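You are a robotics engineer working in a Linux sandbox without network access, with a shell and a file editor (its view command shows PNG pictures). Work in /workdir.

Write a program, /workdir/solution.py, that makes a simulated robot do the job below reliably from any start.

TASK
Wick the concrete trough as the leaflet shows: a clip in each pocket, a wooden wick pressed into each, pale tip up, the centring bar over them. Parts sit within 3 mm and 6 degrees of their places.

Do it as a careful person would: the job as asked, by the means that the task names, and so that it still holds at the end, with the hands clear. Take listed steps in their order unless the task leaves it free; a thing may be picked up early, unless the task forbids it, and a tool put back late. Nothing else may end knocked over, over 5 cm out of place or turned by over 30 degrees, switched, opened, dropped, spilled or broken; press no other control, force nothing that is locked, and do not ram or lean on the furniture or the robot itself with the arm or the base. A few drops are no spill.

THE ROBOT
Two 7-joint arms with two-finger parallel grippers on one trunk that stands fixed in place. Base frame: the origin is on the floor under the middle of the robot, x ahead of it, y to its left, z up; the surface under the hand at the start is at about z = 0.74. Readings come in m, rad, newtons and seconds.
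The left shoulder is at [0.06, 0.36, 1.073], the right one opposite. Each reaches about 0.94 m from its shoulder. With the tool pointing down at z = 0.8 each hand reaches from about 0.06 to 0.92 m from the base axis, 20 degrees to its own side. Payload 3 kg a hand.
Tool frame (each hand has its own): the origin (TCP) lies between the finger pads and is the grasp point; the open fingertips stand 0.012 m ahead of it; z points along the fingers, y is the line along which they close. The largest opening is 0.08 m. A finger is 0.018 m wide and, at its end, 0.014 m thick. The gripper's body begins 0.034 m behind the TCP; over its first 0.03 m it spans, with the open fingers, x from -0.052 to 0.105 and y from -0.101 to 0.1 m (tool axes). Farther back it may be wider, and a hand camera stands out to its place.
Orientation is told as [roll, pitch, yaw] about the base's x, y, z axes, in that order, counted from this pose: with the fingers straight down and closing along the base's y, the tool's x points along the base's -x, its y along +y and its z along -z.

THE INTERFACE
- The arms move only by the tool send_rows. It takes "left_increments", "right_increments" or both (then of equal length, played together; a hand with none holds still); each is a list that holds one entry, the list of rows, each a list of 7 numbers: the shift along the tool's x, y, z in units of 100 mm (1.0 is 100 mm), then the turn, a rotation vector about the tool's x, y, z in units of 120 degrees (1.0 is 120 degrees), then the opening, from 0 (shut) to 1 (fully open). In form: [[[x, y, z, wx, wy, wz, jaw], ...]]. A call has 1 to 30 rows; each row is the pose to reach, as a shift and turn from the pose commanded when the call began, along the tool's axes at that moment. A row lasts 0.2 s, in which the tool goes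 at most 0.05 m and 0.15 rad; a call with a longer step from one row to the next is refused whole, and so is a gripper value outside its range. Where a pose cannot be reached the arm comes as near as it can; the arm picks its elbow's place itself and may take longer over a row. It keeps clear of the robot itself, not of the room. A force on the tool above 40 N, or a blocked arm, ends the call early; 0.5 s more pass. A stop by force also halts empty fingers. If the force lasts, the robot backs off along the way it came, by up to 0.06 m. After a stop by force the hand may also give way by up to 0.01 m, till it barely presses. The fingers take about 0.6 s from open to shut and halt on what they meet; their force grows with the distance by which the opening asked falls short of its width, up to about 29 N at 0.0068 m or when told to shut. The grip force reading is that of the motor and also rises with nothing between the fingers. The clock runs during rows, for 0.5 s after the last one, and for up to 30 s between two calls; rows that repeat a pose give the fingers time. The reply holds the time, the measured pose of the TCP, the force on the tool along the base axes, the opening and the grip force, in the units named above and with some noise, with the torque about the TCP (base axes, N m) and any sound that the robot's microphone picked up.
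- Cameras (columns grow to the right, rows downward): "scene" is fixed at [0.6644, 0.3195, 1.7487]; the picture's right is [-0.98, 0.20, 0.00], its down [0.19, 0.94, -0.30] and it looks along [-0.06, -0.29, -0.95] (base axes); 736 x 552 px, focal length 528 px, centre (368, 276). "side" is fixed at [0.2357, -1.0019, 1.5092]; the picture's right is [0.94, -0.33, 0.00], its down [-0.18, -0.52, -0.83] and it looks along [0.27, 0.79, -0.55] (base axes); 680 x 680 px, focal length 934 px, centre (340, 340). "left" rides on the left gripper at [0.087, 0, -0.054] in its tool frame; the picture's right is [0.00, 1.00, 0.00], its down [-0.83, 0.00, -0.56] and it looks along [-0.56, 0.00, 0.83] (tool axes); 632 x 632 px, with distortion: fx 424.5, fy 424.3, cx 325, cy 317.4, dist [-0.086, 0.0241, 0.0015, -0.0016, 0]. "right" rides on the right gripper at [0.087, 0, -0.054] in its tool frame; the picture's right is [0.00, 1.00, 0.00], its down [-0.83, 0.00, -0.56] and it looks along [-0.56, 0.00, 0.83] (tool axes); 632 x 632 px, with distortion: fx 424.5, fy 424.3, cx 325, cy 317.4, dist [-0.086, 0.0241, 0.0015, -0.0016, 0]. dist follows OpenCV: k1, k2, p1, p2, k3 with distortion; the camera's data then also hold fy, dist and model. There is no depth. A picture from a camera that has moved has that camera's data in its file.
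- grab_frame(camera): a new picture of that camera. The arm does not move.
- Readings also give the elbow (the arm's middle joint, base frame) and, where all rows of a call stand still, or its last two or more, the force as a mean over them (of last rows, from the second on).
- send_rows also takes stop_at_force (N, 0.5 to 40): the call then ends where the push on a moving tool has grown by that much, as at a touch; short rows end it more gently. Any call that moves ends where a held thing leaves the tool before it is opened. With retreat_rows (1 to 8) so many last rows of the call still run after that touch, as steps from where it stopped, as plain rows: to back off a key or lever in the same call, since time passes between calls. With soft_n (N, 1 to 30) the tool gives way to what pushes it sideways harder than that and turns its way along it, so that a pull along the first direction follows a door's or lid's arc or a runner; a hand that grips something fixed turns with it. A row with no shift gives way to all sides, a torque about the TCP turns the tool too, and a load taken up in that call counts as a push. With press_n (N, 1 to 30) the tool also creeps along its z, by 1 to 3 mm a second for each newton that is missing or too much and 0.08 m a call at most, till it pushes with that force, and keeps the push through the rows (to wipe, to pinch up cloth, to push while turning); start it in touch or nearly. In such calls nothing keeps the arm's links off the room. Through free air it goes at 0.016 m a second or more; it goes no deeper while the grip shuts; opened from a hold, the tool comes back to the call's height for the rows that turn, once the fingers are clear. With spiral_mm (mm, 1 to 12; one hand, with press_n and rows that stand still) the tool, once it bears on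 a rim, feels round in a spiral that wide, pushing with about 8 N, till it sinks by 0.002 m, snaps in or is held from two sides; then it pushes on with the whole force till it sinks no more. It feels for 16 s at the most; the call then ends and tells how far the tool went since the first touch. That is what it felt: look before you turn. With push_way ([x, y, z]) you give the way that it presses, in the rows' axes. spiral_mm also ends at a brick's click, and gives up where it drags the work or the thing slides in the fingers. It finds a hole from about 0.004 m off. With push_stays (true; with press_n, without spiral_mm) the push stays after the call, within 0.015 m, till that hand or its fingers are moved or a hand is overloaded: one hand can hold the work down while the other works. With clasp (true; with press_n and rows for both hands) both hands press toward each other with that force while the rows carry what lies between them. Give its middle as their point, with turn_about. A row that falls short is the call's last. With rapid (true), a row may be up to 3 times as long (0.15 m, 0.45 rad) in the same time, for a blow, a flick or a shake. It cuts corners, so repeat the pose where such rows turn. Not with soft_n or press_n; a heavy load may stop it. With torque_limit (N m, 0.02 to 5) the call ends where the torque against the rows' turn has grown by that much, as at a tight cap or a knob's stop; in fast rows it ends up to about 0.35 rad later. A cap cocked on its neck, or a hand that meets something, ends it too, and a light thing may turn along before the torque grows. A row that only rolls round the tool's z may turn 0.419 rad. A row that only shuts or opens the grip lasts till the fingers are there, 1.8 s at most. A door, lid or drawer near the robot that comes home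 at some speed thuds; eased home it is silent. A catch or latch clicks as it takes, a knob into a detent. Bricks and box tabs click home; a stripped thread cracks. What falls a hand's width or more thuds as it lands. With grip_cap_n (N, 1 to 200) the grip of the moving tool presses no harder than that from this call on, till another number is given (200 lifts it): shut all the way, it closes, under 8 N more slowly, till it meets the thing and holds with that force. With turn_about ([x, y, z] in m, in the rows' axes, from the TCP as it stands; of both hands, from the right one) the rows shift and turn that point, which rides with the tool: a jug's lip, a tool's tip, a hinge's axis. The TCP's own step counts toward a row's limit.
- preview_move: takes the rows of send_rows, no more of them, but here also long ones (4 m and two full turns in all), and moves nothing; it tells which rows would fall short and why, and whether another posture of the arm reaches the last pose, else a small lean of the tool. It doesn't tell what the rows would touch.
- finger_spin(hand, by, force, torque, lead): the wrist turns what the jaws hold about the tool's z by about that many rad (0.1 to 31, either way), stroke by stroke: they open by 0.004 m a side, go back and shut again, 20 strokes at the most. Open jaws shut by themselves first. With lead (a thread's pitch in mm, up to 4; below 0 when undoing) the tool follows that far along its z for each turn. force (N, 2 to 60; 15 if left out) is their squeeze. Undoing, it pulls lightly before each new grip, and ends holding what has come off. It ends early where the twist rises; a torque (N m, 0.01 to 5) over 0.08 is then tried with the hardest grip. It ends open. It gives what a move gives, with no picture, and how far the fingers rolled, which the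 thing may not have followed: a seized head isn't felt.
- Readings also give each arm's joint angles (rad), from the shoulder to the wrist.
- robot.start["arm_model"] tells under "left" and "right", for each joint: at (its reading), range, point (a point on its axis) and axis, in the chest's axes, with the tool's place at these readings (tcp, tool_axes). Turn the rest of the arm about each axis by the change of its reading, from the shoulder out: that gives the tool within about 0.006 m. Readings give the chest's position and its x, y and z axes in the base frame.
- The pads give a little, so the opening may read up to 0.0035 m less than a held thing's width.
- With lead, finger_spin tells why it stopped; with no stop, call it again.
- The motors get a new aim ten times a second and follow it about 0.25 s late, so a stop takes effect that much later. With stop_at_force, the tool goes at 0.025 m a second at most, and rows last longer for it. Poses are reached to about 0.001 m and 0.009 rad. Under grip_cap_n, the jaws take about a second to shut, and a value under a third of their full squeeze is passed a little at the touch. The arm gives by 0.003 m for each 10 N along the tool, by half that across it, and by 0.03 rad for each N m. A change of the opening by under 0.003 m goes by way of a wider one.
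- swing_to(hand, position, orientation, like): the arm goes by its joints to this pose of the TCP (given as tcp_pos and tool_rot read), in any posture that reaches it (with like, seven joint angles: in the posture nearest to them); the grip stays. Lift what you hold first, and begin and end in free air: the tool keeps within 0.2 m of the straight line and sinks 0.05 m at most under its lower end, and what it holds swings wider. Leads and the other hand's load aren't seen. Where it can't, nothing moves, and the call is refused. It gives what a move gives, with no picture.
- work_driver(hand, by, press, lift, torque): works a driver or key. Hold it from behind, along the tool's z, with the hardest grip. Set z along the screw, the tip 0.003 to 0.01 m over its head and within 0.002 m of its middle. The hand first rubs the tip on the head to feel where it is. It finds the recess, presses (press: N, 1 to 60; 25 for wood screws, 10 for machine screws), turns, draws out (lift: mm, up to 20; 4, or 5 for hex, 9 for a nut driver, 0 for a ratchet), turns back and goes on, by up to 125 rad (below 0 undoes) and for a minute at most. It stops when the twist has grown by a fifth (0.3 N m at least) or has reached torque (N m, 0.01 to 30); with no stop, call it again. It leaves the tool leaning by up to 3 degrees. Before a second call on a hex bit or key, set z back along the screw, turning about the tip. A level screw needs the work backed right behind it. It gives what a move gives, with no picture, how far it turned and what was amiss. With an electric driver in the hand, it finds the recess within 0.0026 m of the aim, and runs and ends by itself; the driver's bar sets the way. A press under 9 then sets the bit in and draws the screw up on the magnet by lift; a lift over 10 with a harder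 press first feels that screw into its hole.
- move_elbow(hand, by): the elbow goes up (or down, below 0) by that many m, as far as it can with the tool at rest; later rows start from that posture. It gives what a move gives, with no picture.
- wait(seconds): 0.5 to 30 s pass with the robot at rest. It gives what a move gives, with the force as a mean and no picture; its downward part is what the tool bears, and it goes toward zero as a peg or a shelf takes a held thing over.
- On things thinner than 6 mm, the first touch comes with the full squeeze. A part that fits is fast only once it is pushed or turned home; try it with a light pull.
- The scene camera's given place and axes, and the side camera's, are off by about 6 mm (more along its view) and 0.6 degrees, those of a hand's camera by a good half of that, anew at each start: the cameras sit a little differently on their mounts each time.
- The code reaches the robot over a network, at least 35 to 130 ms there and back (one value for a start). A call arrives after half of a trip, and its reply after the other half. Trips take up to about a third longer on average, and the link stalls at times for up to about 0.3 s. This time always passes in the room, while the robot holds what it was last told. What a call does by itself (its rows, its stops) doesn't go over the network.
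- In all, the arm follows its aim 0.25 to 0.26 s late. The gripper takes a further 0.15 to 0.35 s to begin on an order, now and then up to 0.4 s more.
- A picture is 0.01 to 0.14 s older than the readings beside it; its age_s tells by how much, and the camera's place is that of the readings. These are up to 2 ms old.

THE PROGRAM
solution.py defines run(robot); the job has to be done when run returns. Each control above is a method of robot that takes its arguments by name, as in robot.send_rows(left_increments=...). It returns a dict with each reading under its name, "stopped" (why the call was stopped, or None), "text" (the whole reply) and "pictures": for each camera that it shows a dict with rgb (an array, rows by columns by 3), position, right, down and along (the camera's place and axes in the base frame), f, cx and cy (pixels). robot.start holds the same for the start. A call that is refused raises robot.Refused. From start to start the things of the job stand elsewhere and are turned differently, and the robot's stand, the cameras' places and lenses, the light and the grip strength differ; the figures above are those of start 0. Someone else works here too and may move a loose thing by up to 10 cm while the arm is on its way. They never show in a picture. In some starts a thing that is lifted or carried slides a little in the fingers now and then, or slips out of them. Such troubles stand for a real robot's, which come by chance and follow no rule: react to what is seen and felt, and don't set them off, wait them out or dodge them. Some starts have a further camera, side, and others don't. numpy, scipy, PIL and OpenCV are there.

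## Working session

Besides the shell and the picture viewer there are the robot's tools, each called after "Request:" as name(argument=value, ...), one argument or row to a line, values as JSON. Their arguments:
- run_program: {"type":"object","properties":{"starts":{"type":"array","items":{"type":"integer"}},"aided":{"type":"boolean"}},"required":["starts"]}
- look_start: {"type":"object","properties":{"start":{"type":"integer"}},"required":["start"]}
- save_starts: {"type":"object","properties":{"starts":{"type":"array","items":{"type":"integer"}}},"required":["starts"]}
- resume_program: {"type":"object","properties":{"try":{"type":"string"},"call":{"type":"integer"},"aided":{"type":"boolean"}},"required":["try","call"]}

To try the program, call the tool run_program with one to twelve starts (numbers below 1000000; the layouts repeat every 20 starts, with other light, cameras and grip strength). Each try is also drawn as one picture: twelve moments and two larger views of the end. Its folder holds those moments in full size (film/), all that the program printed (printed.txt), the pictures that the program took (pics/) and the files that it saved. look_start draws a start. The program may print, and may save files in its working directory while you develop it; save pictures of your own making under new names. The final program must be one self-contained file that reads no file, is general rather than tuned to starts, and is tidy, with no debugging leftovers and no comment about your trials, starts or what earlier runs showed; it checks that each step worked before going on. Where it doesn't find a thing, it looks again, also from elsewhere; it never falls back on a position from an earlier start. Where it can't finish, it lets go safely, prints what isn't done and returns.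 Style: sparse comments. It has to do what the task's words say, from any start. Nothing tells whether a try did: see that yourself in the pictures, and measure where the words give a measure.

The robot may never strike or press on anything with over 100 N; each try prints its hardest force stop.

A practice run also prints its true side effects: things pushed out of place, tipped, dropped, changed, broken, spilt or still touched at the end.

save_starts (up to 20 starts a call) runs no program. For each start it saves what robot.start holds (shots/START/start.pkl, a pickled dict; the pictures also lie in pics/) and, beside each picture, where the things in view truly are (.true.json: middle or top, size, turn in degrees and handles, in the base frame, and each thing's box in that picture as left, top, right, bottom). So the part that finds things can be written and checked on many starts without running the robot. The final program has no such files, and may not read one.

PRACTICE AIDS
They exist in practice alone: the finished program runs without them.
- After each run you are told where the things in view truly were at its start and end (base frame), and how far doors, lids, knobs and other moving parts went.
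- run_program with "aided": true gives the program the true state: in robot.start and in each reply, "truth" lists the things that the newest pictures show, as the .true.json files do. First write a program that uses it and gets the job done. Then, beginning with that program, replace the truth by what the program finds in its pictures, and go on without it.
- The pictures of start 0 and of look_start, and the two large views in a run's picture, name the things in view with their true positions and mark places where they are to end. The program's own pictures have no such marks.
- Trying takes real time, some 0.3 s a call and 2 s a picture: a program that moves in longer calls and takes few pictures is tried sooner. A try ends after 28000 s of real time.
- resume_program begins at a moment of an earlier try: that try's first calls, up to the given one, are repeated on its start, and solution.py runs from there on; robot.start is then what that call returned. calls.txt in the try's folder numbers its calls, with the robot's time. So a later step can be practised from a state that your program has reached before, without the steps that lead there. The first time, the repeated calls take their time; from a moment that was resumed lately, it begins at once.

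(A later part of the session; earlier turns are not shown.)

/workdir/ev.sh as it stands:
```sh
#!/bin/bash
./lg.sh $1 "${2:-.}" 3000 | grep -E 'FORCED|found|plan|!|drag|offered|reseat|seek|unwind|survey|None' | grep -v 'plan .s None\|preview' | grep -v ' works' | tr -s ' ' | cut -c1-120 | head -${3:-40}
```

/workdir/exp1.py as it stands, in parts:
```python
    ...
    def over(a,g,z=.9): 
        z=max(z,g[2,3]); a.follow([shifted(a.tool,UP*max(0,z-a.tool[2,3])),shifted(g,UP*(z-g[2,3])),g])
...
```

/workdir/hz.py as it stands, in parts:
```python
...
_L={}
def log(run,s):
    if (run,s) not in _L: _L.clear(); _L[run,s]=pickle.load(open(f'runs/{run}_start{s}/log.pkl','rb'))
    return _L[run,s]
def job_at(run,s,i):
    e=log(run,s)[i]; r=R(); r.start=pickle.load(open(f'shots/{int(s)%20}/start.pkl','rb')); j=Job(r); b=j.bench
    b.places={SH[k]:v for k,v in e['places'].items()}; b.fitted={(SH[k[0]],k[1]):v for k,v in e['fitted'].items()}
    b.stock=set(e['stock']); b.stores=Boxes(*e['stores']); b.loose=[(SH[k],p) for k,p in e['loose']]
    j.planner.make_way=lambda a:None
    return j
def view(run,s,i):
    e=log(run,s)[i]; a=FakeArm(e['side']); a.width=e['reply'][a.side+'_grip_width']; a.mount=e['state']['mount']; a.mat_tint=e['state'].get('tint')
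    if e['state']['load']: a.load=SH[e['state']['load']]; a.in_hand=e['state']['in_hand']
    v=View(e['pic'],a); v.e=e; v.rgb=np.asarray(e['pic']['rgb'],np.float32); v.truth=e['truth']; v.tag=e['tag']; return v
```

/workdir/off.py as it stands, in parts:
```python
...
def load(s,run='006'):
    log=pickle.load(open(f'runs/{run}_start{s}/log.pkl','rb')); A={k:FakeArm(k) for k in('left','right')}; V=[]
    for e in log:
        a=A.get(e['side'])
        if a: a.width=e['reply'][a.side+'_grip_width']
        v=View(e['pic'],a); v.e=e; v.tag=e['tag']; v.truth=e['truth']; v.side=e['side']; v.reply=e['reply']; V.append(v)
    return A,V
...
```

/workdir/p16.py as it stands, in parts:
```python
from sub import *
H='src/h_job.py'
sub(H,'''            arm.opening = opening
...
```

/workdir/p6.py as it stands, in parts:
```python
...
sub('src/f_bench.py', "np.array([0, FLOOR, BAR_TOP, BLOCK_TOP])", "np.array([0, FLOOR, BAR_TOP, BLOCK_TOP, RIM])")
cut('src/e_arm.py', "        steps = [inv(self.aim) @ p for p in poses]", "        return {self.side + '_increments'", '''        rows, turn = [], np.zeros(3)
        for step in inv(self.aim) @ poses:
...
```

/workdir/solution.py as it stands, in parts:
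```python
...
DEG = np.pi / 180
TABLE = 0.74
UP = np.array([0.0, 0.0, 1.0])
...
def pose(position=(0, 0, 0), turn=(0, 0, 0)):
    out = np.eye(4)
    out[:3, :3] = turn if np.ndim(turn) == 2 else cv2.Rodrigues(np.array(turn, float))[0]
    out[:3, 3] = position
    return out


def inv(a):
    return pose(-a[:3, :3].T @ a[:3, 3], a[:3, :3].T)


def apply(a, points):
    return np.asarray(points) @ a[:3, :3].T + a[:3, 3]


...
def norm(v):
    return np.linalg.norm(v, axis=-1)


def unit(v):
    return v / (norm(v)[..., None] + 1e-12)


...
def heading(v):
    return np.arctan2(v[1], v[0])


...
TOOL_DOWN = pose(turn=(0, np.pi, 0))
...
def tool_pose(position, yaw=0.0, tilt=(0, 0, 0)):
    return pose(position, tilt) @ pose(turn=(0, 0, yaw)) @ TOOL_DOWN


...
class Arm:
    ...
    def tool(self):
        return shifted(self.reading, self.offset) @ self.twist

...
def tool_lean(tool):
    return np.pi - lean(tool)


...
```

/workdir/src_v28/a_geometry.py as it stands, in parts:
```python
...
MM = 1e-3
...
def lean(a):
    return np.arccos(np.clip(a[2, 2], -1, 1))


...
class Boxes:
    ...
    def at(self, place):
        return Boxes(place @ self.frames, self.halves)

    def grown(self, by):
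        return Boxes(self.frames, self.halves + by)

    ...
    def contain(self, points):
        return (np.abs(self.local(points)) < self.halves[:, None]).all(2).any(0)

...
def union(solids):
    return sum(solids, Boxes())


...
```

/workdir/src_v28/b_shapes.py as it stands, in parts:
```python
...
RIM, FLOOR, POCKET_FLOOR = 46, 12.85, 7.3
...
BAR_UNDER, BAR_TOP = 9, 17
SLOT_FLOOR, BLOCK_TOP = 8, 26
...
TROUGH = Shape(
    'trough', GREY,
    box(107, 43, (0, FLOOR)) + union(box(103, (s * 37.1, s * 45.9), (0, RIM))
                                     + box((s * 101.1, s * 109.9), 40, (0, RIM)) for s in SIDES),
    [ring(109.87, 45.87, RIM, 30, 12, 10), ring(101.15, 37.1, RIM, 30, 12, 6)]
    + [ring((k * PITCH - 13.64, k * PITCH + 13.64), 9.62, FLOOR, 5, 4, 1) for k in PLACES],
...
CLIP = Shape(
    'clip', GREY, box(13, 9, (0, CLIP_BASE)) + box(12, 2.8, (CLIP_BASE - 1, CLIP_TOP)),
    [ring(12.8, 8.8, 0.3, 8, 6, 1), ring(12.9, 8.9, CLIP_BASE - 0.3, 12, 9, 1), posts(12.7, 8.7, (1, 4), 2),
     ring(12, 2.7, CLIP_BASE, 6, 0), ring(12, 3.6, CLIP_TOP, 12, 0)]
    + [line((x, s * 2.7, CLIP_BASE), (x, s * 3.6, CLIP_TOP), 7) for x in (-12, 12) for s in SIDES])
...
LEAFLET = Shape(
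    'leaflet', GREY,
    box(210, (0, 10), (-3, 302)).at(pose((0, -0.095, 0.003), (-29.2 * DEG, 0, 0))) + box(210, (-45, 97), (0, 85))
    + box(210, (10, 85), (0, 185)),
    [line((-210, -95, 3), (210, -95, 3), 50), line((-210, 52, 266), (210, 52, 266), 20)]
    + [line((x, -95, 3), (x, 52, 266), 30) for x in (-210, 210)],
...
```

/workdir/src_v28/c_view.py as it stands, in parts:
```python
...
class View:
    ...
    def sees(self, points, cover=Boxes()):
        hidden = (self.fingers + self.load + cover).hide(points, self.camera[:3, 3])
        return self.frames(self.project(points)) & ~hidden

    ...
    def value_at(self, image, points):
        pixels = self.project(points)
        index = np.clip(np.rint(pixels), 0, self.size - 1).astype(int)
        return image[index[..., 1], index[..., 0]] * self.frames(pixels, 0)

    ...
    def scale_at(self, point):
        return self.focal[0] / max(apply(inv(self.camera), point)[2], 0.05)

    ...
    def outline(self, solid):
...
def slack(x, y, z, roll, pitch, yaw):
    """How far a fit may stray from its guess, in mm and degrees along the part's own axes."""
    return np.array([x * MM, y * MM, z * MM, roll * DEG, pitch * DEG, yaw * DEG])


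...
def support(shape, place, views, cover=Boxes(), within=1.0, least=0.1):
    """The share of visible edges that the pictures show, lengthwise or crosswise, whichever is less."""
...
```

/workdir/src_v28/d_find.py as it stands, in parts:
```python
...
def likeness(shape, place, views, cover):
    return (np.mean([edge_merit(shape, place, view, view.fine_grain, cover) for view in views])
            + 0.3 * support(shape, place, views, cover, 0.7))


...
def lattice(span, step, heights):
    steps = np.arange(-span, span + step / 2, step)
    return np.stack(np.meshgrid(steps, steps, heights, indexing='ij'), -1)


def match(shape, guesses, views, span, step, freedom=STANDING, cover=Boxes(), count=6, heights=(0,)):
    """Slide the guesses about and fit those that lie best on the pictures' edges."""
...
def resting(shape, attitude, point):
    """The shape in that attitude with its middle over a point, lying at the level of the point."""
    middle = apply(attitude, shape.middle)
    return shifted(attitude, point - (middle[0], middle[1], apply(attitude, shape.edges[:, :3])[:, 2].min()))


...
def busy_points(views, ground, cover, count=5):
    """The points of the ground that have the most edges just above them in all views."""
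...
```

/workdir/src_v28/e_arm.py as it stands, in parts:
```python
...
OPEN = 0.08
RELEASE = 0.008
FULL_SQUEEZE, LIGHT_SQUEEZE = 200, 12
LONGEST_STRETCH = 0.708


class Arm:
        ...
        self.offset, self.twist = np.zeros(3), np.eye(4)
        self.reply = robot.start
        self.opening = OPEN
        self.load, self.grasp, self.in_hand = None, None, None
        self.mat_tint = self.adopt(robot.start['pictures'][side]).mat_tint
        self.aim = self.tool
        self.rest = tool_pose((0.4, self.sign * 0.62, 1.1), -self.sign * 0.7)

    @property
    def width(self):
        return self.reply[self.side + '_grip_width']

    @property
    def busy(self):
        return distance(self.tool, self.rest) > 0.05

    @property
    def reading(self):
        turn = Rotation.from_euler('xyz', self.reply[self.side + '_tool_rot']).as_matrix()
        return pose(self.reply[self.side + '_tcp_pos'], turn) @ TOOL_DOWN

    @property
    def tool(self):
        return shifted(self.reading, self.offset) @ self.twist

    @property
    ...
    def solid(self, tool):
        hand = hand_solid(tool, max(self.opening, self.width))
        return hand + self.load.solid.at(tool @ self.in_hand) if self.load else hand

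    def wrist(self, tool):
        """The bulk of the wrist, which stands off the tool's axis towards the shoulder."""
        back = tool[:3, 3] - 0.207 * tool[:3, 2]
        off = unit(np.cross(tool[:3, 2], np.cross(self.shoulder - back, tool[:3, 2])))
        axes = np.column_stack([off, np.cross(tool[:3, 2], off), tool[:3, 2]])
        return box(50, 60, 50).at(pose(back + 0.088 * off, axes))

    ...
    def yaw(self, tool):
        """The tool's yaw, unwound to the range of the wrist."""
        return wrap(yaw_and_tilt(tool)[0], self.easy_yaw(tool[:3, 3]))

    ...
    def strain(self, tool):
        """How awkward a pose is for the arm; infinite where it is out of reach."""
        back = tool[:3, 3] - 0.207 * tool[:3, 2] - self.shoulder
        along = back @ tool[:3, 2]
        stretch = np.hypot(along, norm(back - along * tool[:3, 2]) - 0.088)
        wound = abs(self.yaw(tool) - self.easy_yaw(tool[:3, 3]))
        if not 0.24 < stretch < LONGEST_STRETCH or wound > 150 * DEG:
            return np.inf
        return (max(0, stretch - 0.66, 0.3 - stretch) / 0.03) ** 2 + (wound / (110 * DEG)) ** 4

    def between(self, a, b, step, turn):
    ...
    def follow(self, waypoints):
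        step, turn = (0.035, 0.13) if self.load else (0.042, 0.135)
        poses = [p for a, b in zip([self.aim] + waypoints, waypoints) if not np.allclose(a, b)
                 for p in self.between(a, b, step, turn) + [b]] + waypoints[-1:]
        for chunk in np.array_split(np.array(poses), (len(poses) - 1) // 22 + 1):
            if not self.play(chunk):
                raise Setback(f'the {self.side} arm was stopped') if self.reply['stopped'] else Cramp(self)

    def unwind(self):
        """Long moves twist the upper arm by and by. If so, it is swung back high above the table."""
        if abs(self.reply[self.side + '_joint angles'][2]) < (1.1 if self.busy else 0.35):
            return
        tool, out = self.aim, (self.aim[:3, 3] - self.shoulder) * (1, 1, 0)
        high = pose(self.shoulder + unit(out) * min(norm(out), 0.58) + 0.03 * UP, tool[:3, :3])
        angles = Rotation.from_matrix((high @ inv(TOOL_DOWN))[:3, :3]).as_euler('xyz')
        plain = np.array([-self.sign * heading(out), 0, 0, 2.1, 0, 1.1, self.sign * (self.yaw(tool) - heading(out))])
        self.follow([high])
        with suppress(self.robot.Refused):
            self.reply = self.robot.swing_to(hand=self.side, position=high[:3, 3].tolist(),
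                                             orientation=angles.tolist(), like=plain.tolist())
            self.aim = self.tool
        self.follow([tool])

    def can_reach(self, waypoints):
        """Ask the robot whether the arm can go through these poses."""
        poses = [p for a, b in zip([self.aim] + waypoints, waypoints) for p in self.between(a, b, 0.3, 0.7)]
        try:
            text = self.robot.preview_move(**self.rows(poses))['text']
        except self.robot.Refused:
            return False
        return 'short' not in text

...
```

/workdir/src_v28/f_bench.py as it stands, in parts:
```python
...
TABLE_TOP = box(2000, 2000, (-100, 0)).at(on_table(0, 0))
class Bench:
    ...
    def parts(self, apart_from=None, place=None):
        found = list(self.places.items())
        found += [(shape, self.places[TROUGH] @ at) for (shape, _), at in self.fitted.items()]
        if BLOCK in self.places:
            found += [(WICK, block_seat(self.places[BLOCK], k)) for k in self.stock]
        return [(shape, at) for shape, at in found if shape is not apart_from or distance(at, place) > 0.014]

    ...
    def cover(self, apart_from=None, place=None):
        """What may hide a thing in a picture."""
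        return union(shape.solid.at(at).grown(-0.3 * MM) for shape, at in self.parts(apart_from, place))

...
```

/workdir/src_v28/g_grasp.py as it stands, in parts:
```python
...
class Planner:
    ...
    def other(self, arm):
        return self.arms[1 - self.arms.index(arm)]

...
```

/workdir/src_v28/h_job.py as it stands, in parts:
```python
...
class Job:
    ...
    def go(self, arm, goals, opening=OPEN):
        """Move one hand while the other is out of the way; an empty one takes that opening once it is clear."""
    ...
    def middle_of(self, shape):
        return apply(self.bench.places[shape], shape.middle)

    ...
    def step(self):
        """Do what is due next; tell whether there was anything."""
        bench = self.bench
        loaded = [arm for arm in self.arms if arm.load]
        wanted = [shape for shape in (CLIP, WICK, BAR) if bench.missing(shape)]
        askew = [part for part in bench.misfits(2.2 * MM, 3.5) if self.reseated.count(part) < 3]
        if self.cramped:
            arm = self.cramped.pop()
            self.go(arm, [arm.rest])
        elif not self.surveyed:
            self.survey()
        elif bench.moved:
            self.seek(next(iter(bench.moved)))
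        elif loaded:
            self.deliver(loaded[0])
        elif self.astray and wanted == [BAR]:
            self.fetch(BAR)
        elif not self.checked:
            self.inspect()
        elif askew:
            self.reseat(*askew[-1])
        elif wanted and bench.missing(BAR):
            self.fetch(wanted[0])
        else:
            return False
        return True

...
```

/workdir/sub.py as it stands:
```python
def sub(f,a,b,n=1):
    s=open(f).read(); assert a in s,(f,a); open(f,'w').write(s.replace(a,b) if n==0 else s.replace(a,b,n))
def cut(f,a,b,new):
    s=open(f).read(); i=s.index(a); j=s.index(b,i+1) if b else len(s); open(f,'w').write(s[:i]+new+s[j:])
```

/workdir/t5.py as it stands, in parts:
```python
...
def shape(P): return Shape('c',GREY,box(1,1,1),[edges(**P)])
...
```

```bash
cd /workdir && cat > g26.py <<'EOF'
import glob, pickle, numpy as np
from solution import *
out=[]
for f in sorted(glob.glob('runs/0[12]*/log.pkl')):
    try: L=pickle.load(open(f,'rb'))
    except Exception: continue
    for i,e in enumerate(L):
        s=e['side']; r=e['reply']
        if s+'_tool_rot' not in r: continue
        t=pose(r[s+'_tcp_pos'],Rotation.from_euler('xyz',r[s+'_tool_rot']).as_matrix())@TOOL_DOWN
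        out.append((f[5:-8],i,s,t,np.array(r[s+'_joint angles']),e['tag']))
    del L
pickle.dump(out,open('joints.pkl','wb')); print(len(out))
EOF
time python g26.py
cat > g27.py <<'EOF'
import pickle
from solution import *
np.set_printoptions(precision=2, suppress=True, linewidth=200)
def bend(side,tool):
    S=np.array([0.06,0.36*(1 if side=='left' else -1),1.073]); z=tool[:3,2]
    back=tool[:3,3]-0.207*z-S; d=norm(back)
    side=unit(np.cross(UP,back))
    a=np.arccos(np.clip((d*d+0.0476)/(0.7856*d),-1,1))+0.211
    f=apply(pose(turn=a*side),unit(back))
    return np.arctan2(z@np.cross(side,f),z@f), np.arcsin(z@side)
J=pickle.load(open('joints.pkl','rb'))
B=np.array([bend(s,t) for _,_,s,t,_,_ in J]); Q=np.array([j[4] for j in J])
print(np.percentile(B[:,0],[0,0.1,1,5,50]), np.percentile(norm(B),[0,0.1,1,5,50]))
last=None
for k in np.argsort(B[:,0])[:70]:
    j=J[k]
    if j[0]==last: continue
    last=j[0]; print(j[0],j[1],j[2][0],j[3][:3,3],'lean %.0f'%(tool_lean(j[3])/DEG),B[k],Q[k][[2,4,5]],j[5][-20:])
print('flipped',[(J[k][0],J[k][1],Q[k][4:6]) for k in np.where((abs(Q[:,4])>1.57)&(Q[:,5]<0))[0]][:10])
print('q6<0', (Q[:,5]<0).sum(), np.percentile(Q[:,5],[0,0.1,1,5]), np.percentile(abs(Q[:,4]),[95,99,99.9,100]))
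EOF
python g27.py
```

```text
9905
[-0.29 -0.19  0.26  0.46  0.92] [0.14 0.27 0.37 0.52 0.92]
025_start103 64 l [0.48 0.24 0.78] lean 49 [-0.29  0.79] [-0.08 -1.89  0.73] etch/fetch_clip/take
024_start71 51 l [0.42 0.2  0.78] lean 25 [-0.22  0.28] [-0.97  2.12  0.29] deliver/insert
024_start51 73 l [0.43 0.2  0.78] lean 25 [-0.21  0.27] [-0.7  -0.02 -0.42] deliver/insert
024_start91 56 l [0.43 0.2  0.78] lean 25 [-0.2   0.29] [-0.37  0.43 -0.43] deliver/insert
019_start11 50 l [0.43 0.2  0.78] lean 26 [-0.2  0.3] [-0.73 -0.01 -0.4 ] deliver/insert
024_start91 57 l [0.43 0.2  0.78] lean 25 [-0.19  0.28] [-0.36  0.45 -0.42] deliver/insert
025_start103 63 l [0.48 0.24 0.84] lean 49 [-0.15  0.79] [-0.02 -1.76  0.72] etch/fetch_clip/take
022_start32 62 l [0.55 0.19 0.88] lean 34 [-0.14 -0.01] [ 0.3  -2.49 -0.02] fetch/search
015_start8 86 r [ 0.66 -0.21  0.8 ] lean 37 [-0.14 -0.27] [-0.88 -0.77 -0.37] fetch/search/take
027_start151 45 l [ 0.52 -0.04  0.78] lean 50 [-0.12  0.72] [-0.21 -1.72  0.56] fetch/search/take
015_start8 94 r [0.63 0.03 0.84] lean 55 [-0.09 -0.7 ] [-0.99  0.56 -0.03] insert
024_start91 53 l [0.42 0.2  0.83] lean 25 [-0.08  0.28] [-0.6   0.64 -0.29] deliver/insert
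024_start71 48 l [0.43 0.2  0.82] lean 25 [-0.08  0.28] [-1.06  1.86  0.18] deliver/insert
024_start51 72 l [0.43 0.2  0.82] lean 25 [-0.08  0.29] [-0.95  0.08 -0.27] deliver/insert
019_start11 49 l [0.43 0.2  0.82] lean 25 [-0.07  0.29] [-0.93  0.14 -0.27] deliver/insert
015_start8 85 r [ 0.66 -0.21  0.85] lean 37 [-0.06 -0.27] [-0.87 -0.86 -0.27] fetch/search/take
027_start151 26 l [0.55 0.22 0.78] lean 25 [-0.06  0.22] [-0.62 -0.32 -0.26] deliver/insert
022_start22 32 r [ 0.36 -0.05  0.82] lean 30 [-0.04  0.43] [-0.32  1.74  0.41] deliver
027_start151 44 l [ 0.52 -0.04  0.85] lean 50 [-0.02  0.72] [-0.22 -1.62  0.56] fetch/search/take
026_start115 67 l [ 0.39 -0.08  0.78] lean 47 [-0.01  0.75] [ 0.56 -1.82  0.96] fetch/search/take
027_start151 25 l [0.55 0.22 0.83] lean 25 [0.04 0.21] [-0.69 -0.35 -0.15] deliver/insert
015_start8 93 r [0.64 0.03 0.89] lean 52 [ 0.04 -0.67] [-1.04  0.52  0.04] insert
029_start41 103 l [0.4  0.01 0.82] lean 30 [ 0.05 -0.42] [ 0.87 -1.25  0.03] deliver/put_down
022_start35 61 l [ 0.4  -0.07  0.82] lean 30 [ 0.07 -0.37] [ 0.78 -1.11  0.01] deliver
029_start41 123 r [0.4  0.07 0.82] lean 30 [0.08 0.37] [ 0.83  0.52 -0.07] deliver/put_down
027_start126 59 l [0.4  0.13 0.82] lean 30 [ 0.09 -0.49] [ 1.   -0.94  0.04] deliver/put_down
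026_start115 68 l [ 0.4  -0.07  0.83] lean 31 [ 0.09 -0.37] [ 0.86 -1.18  0.07] deliver
022_start33 51 l [0.63 0.24 0.83] lean 30 [ 0.12 -0.33] [ 0.68  0.06 -0.06] deliver
027_start151 99 l [0.4  0.08 0.93] lean 45 [ 0.14 -0.72] [0.06 1.46 0.65] deliver/hand_over
024_start71 62 r [ 0.44 -0.04  0.93] lean 45 [0.15 0.7 ] [0.29 1.45 0.63] deliver/hand_over
027_start151 73 r [ 0.44 -0.04  0.93] lean 45 [0.15 0.71] [0.27 1.45 0.63] deliver/hand_over
024_start71 63 r [ 0.44 -0.04  0.93] lean 45 [0.15 0.7 ] [0.29 1.44 0.62] deliver/hand_over
024_start51 85 r [ 0.44 -0.04  0.93] lean 45 [0.16 0.69] [-0.82  1.45  0.64] deliver/hand_over
024_start71 64 r [ 0.44 -0.04  0.93] lean 45 [0.16 0.7 ] [0.29 1.44 0.63] deliver/hand_over
024_start51 84 r [ 0.44 -0.04  0.93] lean 44 [0.16 0.69] [-0.87  1.45  0.64] deliver/hand_over
023_start25 73 l [0.44 0.13 0.82] lean 30 [ 0.16 -0.49] [-0.38  1.45  0.54] deliver
027_start151 74 r [ 0.44 -0.04  0.93] lean 45 [0.16 0.71] [0.27 1.44 0.64] deliver/hand_over
022_start27 55 l [0.55 0.21 0.82] lean 20 [ 0.16 -0.18] [ 0.56 -0.7   0.02] deliver
027_start151 75 r [ 0.44 -0.04  0.93] lean 45 [0.17 0.7 ] [0.27 1.44 0.63] deliver/hand_over
020_start10 75 l [ 0.48 -0.16  0.93] lean 45 [ 0.17 -0.56] [-2.04 -0.82  0.15] deliver/hand_over
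029_start44 97 l [0.48 0.   0.93] lean 46 [ 0.19 -0.69] [0.65 1.34 0.54] deliver/hand_over
020_start10 95 l [ 0.48 -0.2   0.93] lean 45 [ 0.2  -0.54] [-1.78 -1.46  0.54] deliver/hand_over
029_start44 96 l [0.48 0.   0.93] lean 45 [ 0.2  -0.69] [0.54 1.34 0.56] deliver/hand_over
028_start42 73 l [ 0.48 -0.19  0.93] lean 45 [ 0.2  -0.54] [0.11 1.33 0.43] deliver/hand_over
020_start10 89 r [ 0.48 -0.24  0.88] lean 21 [0.2  0.22] [-1.7  -1.48  0.62] deliver
028_start42 75 l [ 0.48 -0.2   0.93] lean 45 [ 0.2  -0.54] [0.89 0.57 0.12] deliver/hand_over
020_start10 97 l [ 0.48 -0.2   0.93] lean 45 [ 0.21 -0.53] [-1.76 -1.49  0.57] deliver/hand_over
027_start133 25 l [ 0.48 -0.04  0.83] lean 30 [ 0.22 -0.43] [ 0.84 -0.47  0.09] deliver/put_down
029_start53 25 l [ 0.48 -0.03  0.83] lean 30 [ 0.23 -0.42] [ 0.81 -0.08  0.07] deliver/put_down
026_start119 80 r [ 0.41 -0.3   0.78] lean 0 [ 0.23 -0.  ] [ 0.28 -0.65  0.13] fetch/take
026_start131 74 l [0.28 0.09 0.79] lean 1 [0.23 0.  ] [ 0.04 -0.1   0.09] fetch/search/take
flipped [('022_start32', 62, array([-2.49, -0.02]))]
q6<0 18 [-0.43 -0.27  0.22  0.4 ] [0.76 1.26 1.72 2.49]
real	0m20.215s
user	0m8.453s
sys	0m5.095s
```

```bash
cd /workdir && cat sub.py && python - <<'EOF'
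from sub import *
f='src/e_arm.py'
sub(f,'''    @property
    def reading(self):''','''    @property
    def joints(self):
        return self.reply[self.side + '_joint angles']

    @property
    def flipped(self):
        return abs(self.joints[4]) > (np.pi / 2 if self.joints[5] < -0.2 else 2.7)

    @property
    def reading(self):''')
sub(f,'''        return (max(0, stretch - 0.66, 0.3 - stretch) / 0.03) ** 2 + (wound / (110 * DEG)) ** 4
''','''        return ((max(0, stretch - 0.66, 0.3 - stretch) / 0.03) ** 2 + (wound / (110 * DEG)) ** 4
                + (max(0, 0.3 - wrist_bend(back, tool[:3, 2])) / 0.2) ** 2)
''')
sub(f,'''LONGEST_STRETCH = 0.708
''','''UPPER_ARM, FOREARM, LONGEST_STRETCH = 0.327, 0.393, 0.708


def wrist_bend(wrist, pointing):
    """How much more steeply than the forearm a tool points. Near 0 the wrist is straight and may flip over."""
    span, out = norm(wrist), norm(wrist[:2])
    corner = np.arccos(min((span ** 2 + FOREARM ** 2 - UPPER_ARM ** 2) / (2 * span * FOREARM), 1))
    forearm = np.arctan2(-wrist[2], out) + corner + 12 * DEG
    return np.arctan2(-pointing[2], pointing[:2] @ wrist[:2] / out) - forearm
''')
cut(f,'    def unwind(self):','    def can_reach','''    def unwind(self):
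        """Long moves twist the upper arm and slanted ones can flip the wrist. Undo that high above the table."""
        if not self.flipped and abs(self.joints[2]) < (1.1 if self.busy else 0.35):
            return
        tool, out = self.aim, (self.aim[:3, 3] - self.shoulder) * (1, 1, 0)
        high = pose(self.shoulder + unit(out) * min(norm(out), 0.58) + 0.03 * UP, tool[:3, :3])
        rise = self.flipped * np.arctan2((high - tool)[2, 3], norm(out)) * np.cross(unit(out), UP)
        angles = Rotation.from_matrix((high @ inv(TOOL_DOWN))[:3, :3]).as_euler('xyz')
        plain = np.array([-self.sign * heading(out), 0, 0, 2.1, 0, 1.1, self.sign * (self.yaw(tool) - heading(out))])
        self.follow([pose(high[:3, 3], rise) @ pose(turn=tool[:3, :3])])
        with suppress(self.robot.Refused):
            self.reply = self.robot.swing_to(hand=self.side, position=high[:3, 3].tolist(),
                                             orientation=angles.tolist(), like=plain.tolist())
            self.aim = self.tool
        self.follow([tool])

''')
f='src/h_job.py'
sub(f,'''        if self.cramped:
            arm = self.cramped.pop()''','''        if flipped:
            flipped[0].unwind()
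        elif self.cramped:
            arm = self.cramped.pop()''')
sub(f,'''        loaded = [arm for arm in self.arms if arm.load]
''','''        loaded = [arm for arm in self.arms if arm.load]
        flipped = [arm for arm in self.arms if arm.flipped]
''')
EOF
grep -n "def can_reach" -B4 -A2 src/e_arm.py
cat src/*.py > solution.py && cat >> solution.py <<'EOF'


def run(robot):
    np.set_printoptions(precision=3, suppress=True)
    robot.start['pictures'] = {s: robot.grab_frame(camera=s)['pictures'][s] for s in ('left', 'right')}
    class P:
        start = robot.start; Refused = robot.Refused
        def __getattr__(s, n):
            def call(**k):
                try: r = getattr(robot, n)(**k)
                except robot.Refused as e: print(n, 'REFUSED', e); raise
                print(n, r.get('time_s'), r.get('stopped'), r.get('left_tcp_pos'), r.get('left_joint angles'), r['text'][:100] if n == 'preview_move' else '')
                return r
            return call
    job = Job(P())
    arm = job.arms[1]
    print(arm.flipped)
    job.step()
    print(arm.flipped)
    job.go(arm, [arm.rest])
EOF
```

```text
def sub(f,a,b,n=1):
    s=open(f).read(); assert a in s,(f,a); open(f,'w').write(s.replace(a,b) if n==0 else s.replace(a,b,n))
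def cut(f,a,b,new):
    s=open(f).read(); i=s.index(a); j=s.index(b,i+1) if b else len(s); open(f,'w').write(s[:i]+new+s[j:])
146-                                             orientation=angles.tolist(), like=plain.tolist())
147-            self.aim = self.tool
148-        self.follow([tool])
149-
150:    def can_reach(self, waypoints):
151-        """Ask the robot whether the arm can go through these poses."""
152-        poses = [p for a, b in zip([self.aim] + waypoints, waypoints) for p in self.between(a, b, 0.3, 0.7)]
```

Request:
resume_program(
  try="030_start209",
  call=401,
)

```text
start 209: the program crashed; ended at 474 s after 3 calls; force stops 0; side effects: none; picture: runs/032_start209/film.png
truly, at the start (base frame, m): concrete trough middle [0.576, 0.112, 0.763], turned -141.0 degrees; wick clip middle [0.608, 0.328, 0.751], turned 35.0 degrees; wick clip middle [0.52, 0.316, 0.751], turned 176.0 degrees; wick clip middle [0.665, 0.26, 0.751], turned 70.0 degrees; centring bar middle [0.392, -0.133, 0.748], turned -103.0 degrees; wooden wick middle [0.578, -0.047, 0.781], turned -82.0 degrees; wooden wick middle [0.585, -0.096, 0.781], turned -82.0 degrees; wooden wick middle [0.592, -0.146, 0.781], turned -82.0 degrees; wick block middle [0.586, -0.096, 0.753], turned -82.0 degrees; leaflet middle [0.861, 0.08, 0.873], turned -96.0 degrees
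truly, at the end (base frame, m): concrete trough middle [0.576, 0.112, 0.763], turned -141.0 degrees; wick clip middle [0.576, 0.112, 0.758], turned 38.0 degrees; wick clip middle [0.362, 0.06, 0.747], turned -178.0 degrees; wick clip middle [0.528, 0.074, 0.758], turned 39.0 degrees; centring bar middle [0.392, -0.133, 0.748], turned -103.0 degrees; wooden wick middle [0.578, -0.047, 0.781], turned -82.0 degrees; wooden wick middle [0.585, -0.096, 0.781], turned -82.0 degrees; wooden wick middle [0.592, -0.146, 0.781], turned -82.0 degrees; wick block middle [0.586, -0.096, 0.753], turned -82.0 degrees
True
send_rows 473.7 None [0.3595, 0.0865, 1.0218] [2.859, 0.255, -2.302, 2.356, -2.648, -0.571, 1.82] 
Traceback (most recent call last):
  File "solution.py", line 1897, in run
    job.step()
    ~~~~~~~~^^
  File "solution.py", line 1815, in step
    flipped[0].unwind()
    ~~~~~~~~~~~~~~~~~^^
  File "solution.py", line 870, in unwind
    self.follow([pose(high[:3, 3], rise) @ pose(turn=tool[:3, :3])])
    ~~~~~~~~~~~^^^^^^^^^^^^^^^^^^^^^^^^^^^^^^^^^^^^^^^^^^^^^^^^^^^^^
  File "solution.py", line 859, in follow
    raise Setback(f'the {self.side} arm was stopped') if self.reply['stopped'] else Cramp(self)
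<run_path>.Cramp: the left arm did not get there
```

```bash
cd /workdir && tail -22 solution.py > test_flip.py && python - <<'EOF'
from sub import *
f='src/e_arm.py'
cut(f,'    def unwind(self):','    def can_reach','''    def unwind(self):
        """Long moves twist the upper arm and slanted ones can flip the wrist. Undo that high above the table."""
        if not self.flipped and abs(self.joints[2]) < (1.1 if self.busy else 0.35):
            return
        tool, out = self.aim, (self.aim[:3, 3] - self.shoulder) * (1, 1, 0)
        high = pose(self.shoulder + unit(out) * min(norm(out), 0.58) + 0.03 * UP, tool[:3, :3])
        slanted = tool_pose(high[:3, 3], self.yaw(tool), 0.8 * np.cross(unit(out), UP))
        angles = Rotation.from_matrix((high @ inv(TOOL_DOWN))[:3, :3]).as_euler('xyz')
        plain = np.array([-self.sign * heading(out), 0, 0, 2.1, 0, 1.1, self.sign * (self.yaw(tool) - heading(out))])
        with suppress(Cramp):
            self.follow([slanted if self.flipped else high])
        if self.tool[2, 3] > SWING_HEIGHT:
            with suppress(self.robot.Refused):
                self.reply = self.robot.swing_to(hand=self.side, position=high[:3, 3].tolist(),
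                                                 orientation=angles.tolist(), like=plain.tolist())
                self.aim = self.tool
        self.follow([tool])

''')
sub(f,'''RELEASE = 0.008
''','''RELEASE = 0.008
SWING_HEIGHT = TABLE + 0.24
''')
EOF
head -5 test_flip.py; cat src/*.py test_flip.py > solution.py; python -c "import solution"
```

```text
    job.withdraw()
    job.report()


def run(robot):
```

Request:
resume_program(
  try="030_start209",
  call=401,
)

```text
start 209: the program ran to its end; ended at 491 s after 10 calls; force stops 0; side effects: none; picture: runs/033_start209/film.png
truly, at the start (base frame, m): concrete trough middle [0.576, 0.112, 0.763], turned -141.0 degrees; wick clip middle [0.608, 0.328, 0.751], turned 35.0 degrees; wick clip middle [0.52, 0.316, 0.751], turned 176.0 degrees; wick clip middle [0.665, 0.26, 0.751], turned 70.0 degrees; centring bar middle [0.392, -0.133, 0.748], turned -103.0 degrees; wooden wick middle [0.578, -0.047, 0.781], turned -82.0 degrees; wooden wick middle [0.585, -0.096, 0.781], turned -82.0 degrees; wooden wick middle [0.592, -0.146, 0.781], turned -82.0 degrees; wick block middle [0.586, -0.096, 0.753], turned -82.0 degrees; leaflet middle [0.861, 0.08, 0.873], turned -96.0 degrees
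truly, at the end (base frame, m): concrete trough middle [0.576, 0.112, 0.763], turned -141.0 degrees; wick clip middle [0.576, 0.112, 0.758], turned 38.0 degrees; wick clip middle [0.362, 0.06, 0.747], turned -178.0 degrees; wick clip middle [0.528, 0.074, 0.758], turned 39.0 degrees; centring bar middle [0.392, -0.133, 0.748], turned -103.0 degrees; wooden wick middle [0.578, -0.047, 0.781], turned -82.0 degrees; wooden wick middle [0.585, -0.096, 0.781], turned -82.0 degrees; wooden wick middle [0.592, -0.146, 0.781], turned -82.0 degrees
True
send_rows 474.3 None [0.3587, 0.086, 1.0551] [2.873, 0.511, -2.496, 2.597, -2.019, -0.564, 1.147] 
swing_to 479.3 None [0.358, 0.082, 1.1032] [0.738, -0.459, 0.01, 2.456, 0.007, 1.136, -0.791] 
send_rows 481.7 None [0.3574, 0.0833, 0.832] [0.719, 0.115, 0.028, 2.71, -0.002, 0.307, -0.785] 
False
preview_move None None None None every row is in reach
send_rows 486.3 None [0.4039, 0.6213, 1.0965] [-0.014, -0.445, -0.576, 2.386, -0.257, 1.15, -1.136] 
send_rows 487.5 None [0.4031, 0.6219, 1.1] [-0.016, -0.45, -0.574, 2.381, -0.258, 1.159, -1.136] 
swing_to 489.3 None [0.4, 0.6199, 1.1033] [-0.621, -0.391, -0.028, 2.396, -0.01, 1.131, -1.344] 
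send_rows 490.5 None [0.4004, 0.6216, 1.0995] [-0.621, -0.379, -0.028, 2.395, -0.017, 1.129, -1.342]
```

```bash
cd /workdir && cat src/*.py > solution.py && (timeout 550 python g25.py "range(0,40)" > o0.txt 2>&1 &) ; cat > g28.py <<'EOF'
from hz import *
np.set_printoptions(precision=2, suppress=True, linewidth=200)
run,s='029',43
L=log(run,s)
for i in range(48,min(len(L),75)): print(i,L[i]['tag'][-20:],np.array(L[i]['reply'][L[i]['side']+'_tcp_pos'])*1e3,end=' | ')
print()
print([(t['name'],t['centre'],t['tilt']) for t in L[53]['truth'] if 'clip' in t['name'] or 'trough' in t['name']])
EOF
python g28.py; ./ev.sh 029_start43 FORCED 12; python g8.py 400 3 029:43:51,52,53; head -30 g8.py
```

```text
48 fetch/fetch_clip [563.2 136.9 860.3] | 49 etch/fetch_clip/take [571.2 129.7 843.6] | 50 etch/fetch_clip/take [573.  129.3 782.9] | 51 fetch/search [511.   67.3 909.1] | 52 fetch/search [514.6  63.4 907.6] | 53 fetch/search [516.5  65.4 907.7] | 54 fetch/search [836.7 435.9 936.1] | 55 fetch/search [846.5 468.4 939.6] | 56 fetch/search [825.6 449.9 894.6] | 57 fetch/search [548.4  65.9 977.1] | 58 fetch/search [505.7 102.6 978.6] | 59 fetch/search [481.8  54.  978.5] | 60 fetch/search [826.3 466.1 974.7] | 61 fetch/search [814.6 469.7 970.3] | 62 fetch/search [828.3 417.1 972. ] | 63 survey [ 402.2 -198.2 1149.3] | 64 survey [ 658.6 -299.8 1148.3] | 65 survey [ 663.2 -357.9 1151.9] | 66 survey [ 702.6 -557.8 1148.5] | 67 survey [ 547.9  -48.  1148.3] | 68 survey [ 602.3  -98.1 1149.7] | 69 survey [ 451.3 -395.9 1150.3] | 70 survey [ 403.  -619.  1101.7] | 71 survey [ 400.2  201.7 1147.9] | 72 survey [ 657.   303.  1147.9] | 73 survey [ 659.7  362.6 1149.7] | 74 survey [ 700.6  562.  1148.5] | 
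[('concrete trough', [0.525, 0.028, 0.763], 0), ('wick clip', [0.587, 0.036, 0.758], 0), ('wick clip', [0.511, 0.032, 0.766], 94), ('wick clip', [0.525, 0.028, 0.758], 0)]
 309.2 FORCED DROP clip 0.59 
 310.7 ! Slip('dropped for a test') 
 321.5 found clip None @53
 344.1 found clip None @56
 366.0 found clip None @59
 388.7 found clip None @62
 388.7 ! Setback('the clip was not found') 
 388.7 > survey 
 475.3 found clip None @81
 475.3 ! Setback('the clip is not where it was') 
 490.2 found clip None @84
 511.0 found clip None @87
# g8.py size run:start:idx ...  raw pictures
import pickle,sys,cv2,numpy as np
from mont import mont
ims=[];sz=int(sys.argv[1])
for a in sys.argv[3:]:
    r,s,I=a.split(':'); L=pickle.load(open(f'runs/{r}_start{s}/log.pkl','rb'))
    for i in I.split(','):
        im=cv2.resize(cv2.convertScaleAbs(np.asarray(L[int(i)]['pic']['rgb'])[:,:,::-1],alpha=1.2),(sz,sz),interpolation=cv2.INTER_AREA); cv2.putText(im,f"{s}:{i} {L[int(i)]['tag']}",(2,14),0,.5,(0,255,255)); ims.append(im)
mont(ims,int(sys.argv[2]))
```

View /workdir/pics/m.png

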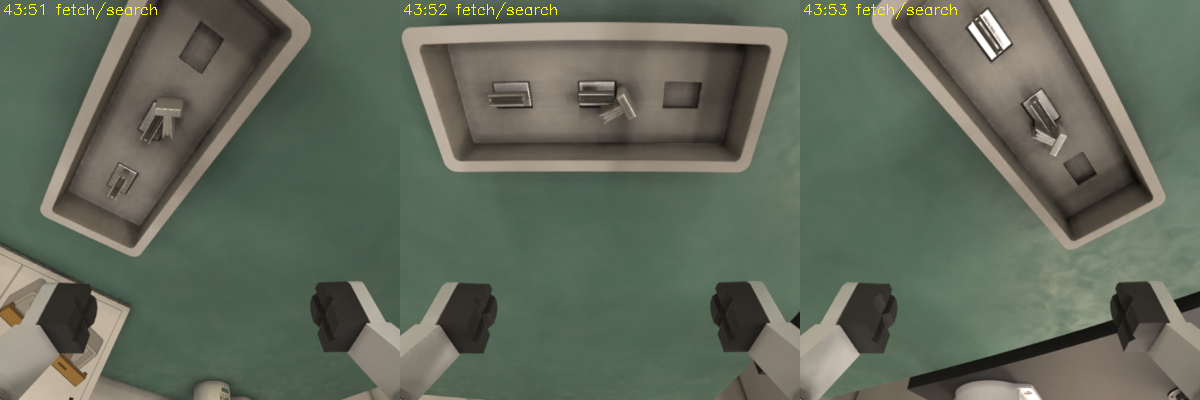

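```bash
cd /workdir && cat > g28.py <<'EOF'
from hz import *
np.set_printoptions(precision=1, suppress=True, linewidth=200)
run,s='029',43
for idx in ([51,52,53],[57,58,59]):
    j=job_at(run,s,idx[-1]); b=j.bench; views=[view(run,s,i) for i in idx]; cover=b.cover()
    centre=j.middle_of(TROUGH); span=0.105; shape=CLIP
    known = union(other.solid.at(at) for other, at in b.parts() if other.colour == shape.colour and other not in (TROUGH, LEAFLET)).grown(0.004)
    levels = np.array([0, FLOOR, BAR_TOP, BLOCK_TOP, RIM]) * MM
    ground = (lattice(span, 0.004, levels) + (*centre[:2], TABLE)).reshape(-1, 3)
    ground = ground[(cover + TABLE_TOP).contain(ground - 0.003 * UP) & ~known.grown(0.008).contain(ground) & ~(cover + b.stores).grown(0.004).contain(ground + 0.009 * UP)]
    lies = [pose(turn=(0, 0, yaw * DEG)) @ pose(turn=np.multiply(tilt, DEG)) for tilt, sweep in (((0, 0, 0), 180), ((105, 0, 0), 360), ((0, 94, 0), 360)) for yaw in range(0, sweep, 12)]
    for point in list(busy_points(views,ground,cover))+[np.array([0.511,0.032,TABLE+FLOOR*MM]),np.array([0.503,0.032,TABLE+FLOOR*MM])]:
        place = match(CLIP, [resting(CLIP, lie, point) for lie in lies], views, 0.014, 0.002, slack(3, 3, 3, 6, 6, 6), cover, 12)
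        l0=likeness(CLIP,place,views,cover)
        tilts = [pose(CLIP.middle, np.multiply(tilt, DEG)) @ pose(-CLIP.middle) for tilt in product((-15, 0, 15), (-12, 0, 12), [0])]
        place = match(CLIP, [place @ tilt for tilt in tilts], views, 0.003, 0.001, slack(2, 2, 2, 3, 3, 3), cover, heights=np.arange(-6, 3, 2) * MM)
        print(point/MM, apply(place,CLIP.middle)/MM, 'tilt %.0f like %.2f %.2f sup %.2f'%(lean(place)/DEG,l0,likeness(CLIP,place,views,cover),support(CLIP,place,views,cover)))
EOF
python g28.py; grep -h "found clip" runs/02[3-9]*/log.txt | grep -o "tilt [0-9]* like [0-9.]*" | awk '{print ($2>45?"lying":"up"), $4}' | sort -k1,1 -k2,2n | awk '{a[$1]=a[$1]" "$2} END{for(k in a) print k, substr(a[k],1,200)}'
```

```text
[435.7 -17.3 752.9] [443.7 -25.5 771.5] tilt 93 like 0.31 0.30 sup 0.49
[455.7  14.7 752.9] [465.   23.  753.8] tilt 115 like 0.32 0.31 sup 0.40
[451.7 -21.3 786. ] [461.5 -14.4 786.1] tilt 11 like 0.29 0.29 sup 0.47
[427.7  18.7 752.9] [413.4  20.3 756.4] tilt 86 like 0.21 0.25 sup 0.15
[427.7  46.7 752.9] [430.9  58.4 765.3] tilt 20 like 0.28 0.32 sup 0.56
[511.   32.  752.9] [524.7  27.8 759.1] tilt 2 like 0.55 0.55 sup 0.71
[503.   32.  752.9] [511.5  31.9 765.9] tilt 94 like 0.47 0.46 sup 0.56
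[435.7 -17.3 752.9] [443.6 -24.  765.7] tilt 14 like 0.34 0.35 sup 0.46
[463.7 -13.3 752.9] [465.2 -22.8 755.5] tilt 14 like 0.30 0.31 sup 0.67
[559.7  -1.3 752.9] [572.2 -12.4 760.9] tilt 3 like 0.47 0.43 sup 0.50
[495.7  -9.3 752.9] [505.5 -20.7 760.6] tilt 13 like 0.36 0.31 sup 0.30
[523.7  -5.3 752.9] [526.9 -18.2 760.6] tilt 3 like 0.45 0.49 sup 0.76
[511.   32.  752.9] [510.3  31.6 765.6] tilt 96 like 0.43 0.43 sup 0.58
[503.   32.  752.9] [510.3  31.6 765.6] tilt 96 like 0.43 0.43 sup 0.58
up  0.48 0.55 0.56 0.58 0.58 0.59 0.59 0.59 0.59 0.59 0.59 0.60 0.60 0.60 0.60 0.60 0.61 0.61 0.61 0.61 0.61 0.62 0.62 0.62 0.63 0.63 0.64 0.64 0.64 0.64 0.64 0.64 0.64 0.64 0.64 0.64 0.64 0.64 0.64 0.64
lying  0.46 0.48 0.48 0.49 0.50 0.51 0.51 0.51 0.51 0.51 0.51 0.52 0.52 0.53 0.54 0.54 0.54 0.55 0.55 0.55 0.56 0.56 0.58 0.58 0.58 0.60 0.60 0.61 0.62 0.68
```

```bash
cd /workdir && cat > g29.py <<'EOF'
# collect clip-search triples with truth
from hz import *
import os
out=[]
for f in sorted(glob.glob('runs/0[12]*/log.pkl')):
    run,s=f[5:8],f.split('start')[1].split('/')[0]
    try: L=log(run,s)
    except Exception: continue
    if not L or 'fitted' not in L[-1] or 'loose' not in L[-1]: continue
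    i=0; n=0
    while i<len(L)-2:
        if all(L[i+k]['tag'].endswith('search') for k in range(3)):
            e=L[i+2]
            if e['truth'] and sum(k[0]=='clip' for k in e['fitted'])<3 and n<7:
                T=e['places']['trough']; seats=[apply(T@v,CLIP.middle) for k,v in e['fitted'].items()]
                cl={tuple(t['centre']):t['tilt'] for k in range(3) for t in L[i+k]['truth'] if t['name']=='wick clip' and all(norm(np.array(t['centre'])-q)>0.004 for q in seats)}
                out.append(dict(run=run,s=s,i=i,entries=L[i:i+3],clips=cl)); n+=1
            i+=3
        else: i+=1
pickle.dump(out,open('csearch.pkl','wb')); print(len(out))
EOF
python g29.py; cat > g30.py <<'EOF'
from hz import *
import hz
np.set_printoptions(precision=1, suppress=True, linewidth=200)
C=pickle.load(open('csearch.pkl','rb'))
def load(c):
    hz._L.clear(); hz._L[c['run'],c['s']]=c['entries']
    j=job_at(c['run'],c['s'],2); views=[view(c['run'],c['s'],k) for k in range(3)]
    pts=[]
    for v in views:
        d=v.tool[:3,:3]@np.array([-np.sin(24*DEG),0,np.cos(24*DEG)]); o=v.given[:3,3]; pts.append(o+d*(TABLE+0.02-o[2])/d[2])
    far=np.mean([norm(p-v.given[:3,3]) for p,v in zip(pts,views)])>0.28
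    return j,views,np.median(pts,0),0.2 if far else 0.105
def busy2(views,ground,cover,mode,count=12):
    points = ground + 0.009 * UP
    seen = np.array([view.sees(points, cover) for view in views]); busy=[]
    for view in views:
        sg=0.005*view.scale_at(points.mean(0)); g=view.fine_grain
        a=cv2.GaussianBlur(norm(g),(0,0),sg); b=norm(cv2.GaussianBlur(g,(0,0),sg))
        busy.append(view.value_at(a-mode*b,points))
    merit = np.where(seen, busy, 1).min(0) * (seen.sum(0) > 1)
    for _ in range(count):
        best = ground[merit.argmax()]; yield best
        merit[norm(ground - best) < 0.025] = 0
if __name__=='__main__':
  for n,c in enumerate(C):
    j,views,centre,span=load(c); b=j.bench; cover=b.cover()
    cl=[np.array(k) for k in c['clips'] if np.abs(np.array(k)-centre)[:2].max()<span]
    if not cl: continue
    known = union(other.solid.at(at) for other, at in b.parts() if other is CLIP).grown(0.004)
    levels = np.array([0, FLOOR, BAR_TOP, BLOCK_TOP, RIM]) * MM
    g0 = (lattice(span, 0.004, levels) + (*centre[:2], TABLE)).reshape(-1, 3); res=[]
    for grow,mode in ((0.008,0),(0.008,1),(0.008,0.7),(0.002,0.7)):
        ground = g0[(cover + TABLE_TOP).contain(g0 - 0.003 * UP) & ~known.grown(grow).contain(g0) & ~(cover + b.stores).grown(0.004).contain(g0 + 0.009 * UP)]
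        P=list(busy2(views,ground,cover,mode))
        res.append(next((k for k,p in enumerate(P) if any(np.abs(p-q)[:2].max()<0.014 and -0.002<q[2]-p[2]<0.02 for q in cl)),99))
    if max(res)>0: print(n,c['run'],c['s'],c['i'],span,apply(inv(b.places[TROUGH]),cl[0])/MM,res)
EOF
python g30.py; cat o0.txt | grep -c . ; grep '!\|drag' o0.txt
```

```text
139
0 015 0 34 0.105 [20.   6.6 20.9] [1, 0, 0, 0]
1 015 0 37 0.105 [19.3  4.5 20.9] [1, 0, 0, 0]
2 015 0 40 0.105 [20.3  4.6 20.9] [1, 0, 0, 0]
3 015 0 43 0.105 [19.1  6.5 20.9] [1, 1, 1, 1]
4 015 0 46 0.105 [17.2  5.2 20.9] [1, 0, 0, 0]
5 015 0 49 0.105 [16.6  2.1 20.9] [0, 1, 0, 0]
12 015 8 134 0.105 [-63.3  -0.5  18.3] [99, 99, 8, 10]
14 015 8 140 0.2 [-63.3  -0.5  18.3] [7, 99, 99, 99]
22 018 8 34 0.105 [26.7  0.7 19.7] [2, 4, 4, 99]
35 020 10 53 0.2 [222.3 152.   10.7] [5, 0, 0, 0]
39 022 22 27 0.105 [ -92.1 -247.7    7. ] [3, 0, 0, 0]
45 022 27 56 0.105 [-209.7   95.4   11.1] [0, 1, 0, 0]
57 022 35 40 0.105 [200.1  67.7   6.9] [8, 0, 0, 0]
60 022 35 62 0.105 [196.1  64.4  10.4] [1, 0, 0, 0]
61 023 25 62 0.105 [-63.1 -11.   19.5] [0, 0, 1, 1]
64 023 29 25 0.105 [  8.8 -14.6  24. ] [0, 2, 2, 2]
66 023 31 45 0.105 [-30.6 -19.7  26.3] [5, 1, 1, 1]
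68 023 34 35 0.105 [-19.  -40.2  57.1] [0, 5, 3, 3]
69 023 34 38 0.105 [  57.  -293.6   11.2] [0, 1, 0, 0]
71 023 34 52 0.105 [-25.5 -37.8  56.5] [0, 5, 0, 0]
77 023 37 35 0.105 [-52.5 -13.8  21.2] [1, 0, 1, 1]
79 023 37 55 0.105 [-135.3 -262.4   11.4] [0, 1, 0, 0]
81 023 38 45 0.105 [-79.5 -23.8  26.2] [0, 3, 1, 1]
83 023 39 36 0.105 [ -7.3 -11.9  26.3] [99, 2, 1, 1]
85 023 39 45 0.105 [ -26.2 -138.5   13.4] [7, 3, 3, 3]
92 024 51 118 0.105 [ 75.8 169.8  10.9] [1, 0, 0, 0]
93 024 51 123 0.105 [ 75.6 168.8  10.9] [1, 0, 0, 0]
94 024 51 128 0.105 [ 75.8 169.8  10.9] [1, 0, 0, 0]
96 024 71 27 0.105 [-61.3  -0.5  18.4] [0, 1, 1, 1]
99 024 91 62 0.105 [ 10.5 260.6  11.3] [1, 0, 0, 0]
106 029 41 25 0.105 [59.9 -8.6 20. ] [8, 1, 1, 1]
114 029 43 51 0.105 [13.  -6.  26.5] [5, 5, 4, 2]
116 029 43 57 0.2 [13.  -6.  26.5] [99, 99, 99, 3]
120 029 44 25 0.105 [75.8 20.3 24. ] [0, 0, 1, 1]
121 029 44 28 0.105 [33.8  2.6 24. ] [0, 2, 2, 2]
126 029 46 43 0.105 [-17.9  22.1  23.3] [0, 1, 0, 0]
131 029 54 35 0.105 [-61.6 -76.2  11.8] [0, 1, 1, 1]
133 029 54 53 0.105 [ 55.7 -71.8  12.1] [0, 1, 1, 1]
135 029 56 35 0.105 [199.   15.9  10.8] [0, 1, 2, 2]
40
```

```bash
cd /workdir && cat > g31.py <<'EOF'
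from g30 import *
def busy3(views,ground,cover,known,count=8):
    points = ground + 0.009 * UP
    seen = np.array([view.sees(points, cover) for view in views]); busy=[]
    for view in views:
        sg=0.005*view.scale_at(points.mean(0)); g=view.fine_grain*~view.outline(known)[...,None]
        a=cv2.GaussianBlur(norm(g),(0,0),sg); b=norm(cv2.GaussianBlur(g,(0,0),sg))
        busy.append(view.value_at(a-0.7*b,points))
    merit = np.where(seen, busy, 1).min(0) * (seen.sum(0) > 1)
    for _ in range(count):
        best = ground[merit.argmax()]; yield best, merit.max()
        merit[norm(ground - best) < 0.02] = 0
lies = [pose(turn=(0, 0, yaw * DEG)) @ pose(turn=np.multiply(tilt, DEG)) for tilt, sweep in (((0, 0, 0), 180), ((105, 0, 0), 360), ((0, 94, 0), 360)) for yaw in range(0, sweep, 12)]
tilts = [pose(CLIP.middle, np.multiply(tilt, DEG)) @ pose(-CLIP.middle) for tilt in product((-15, 0, 15), (-12, 0, 12), [0])]
if __name__=='__main__':
  cv2.setNumThreads(1); out=[]; part=int(sys.argv[1])
  for n,c in list(enumerate(C))[part::2]:
    j,views,centre,span=load(c); b=j.bench
    known = union(other.solid.at(at) for other, at in b.parts() if other is CLIP).grown(0.001); cover=b.cover()+known
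    levels = np.array([0, FLOOR, BAR_TOP, BLOCK_TOP, RIM]) * MM
    g0 = (lattice(span, 0.004, levels) + (*centre[:2], TABLE)).reshape(-1, 3)
    ground = g0[(cover + TABLE_TOP).contain(g0 - 0.003 * UP) & ~known.grown(0.005).contain(g0) & ~(cover + b.stores).grown(0.004).contain(g0 + 0.009 * UP)]
    if not len(ground): continue
    for k,(point,m) in enumerate(busy3(views,ground,cover,known)):
        p0 = match(CLIP, [resting(CLIP, lie, point) for lie in lies], views, 0.014, 0.002, slack(3, 3, 3, 6, 6, 6), cover, 12)
        p = match(CLIP, [p0 @ tilt for tilt in tilts], views, 0.003, 0.001, slack(2, 2, 2, 3, 3, 3), cover, heights=np.arange(-6, 3, 2) * MM)
        out.append(dict(n=n,k=k,busy=m,place=p,p0=p0,point=point,like=likeness(CLIP,p,views,cover),sup=support(CLIP,p,views,cover)))
    pickle.dump(out,open(f'cand{part}.pkl','wb'))
EOF
export OMP_NUM_THREADS=1 OPENBLAS_NUM_THREADS=1; (python g31.py 0 & python g31.py 1; wait)
```

```text
Still running in the background as job /tmp/bash_jobs.1000/96c5d654f2f4 (pid 14974).
```

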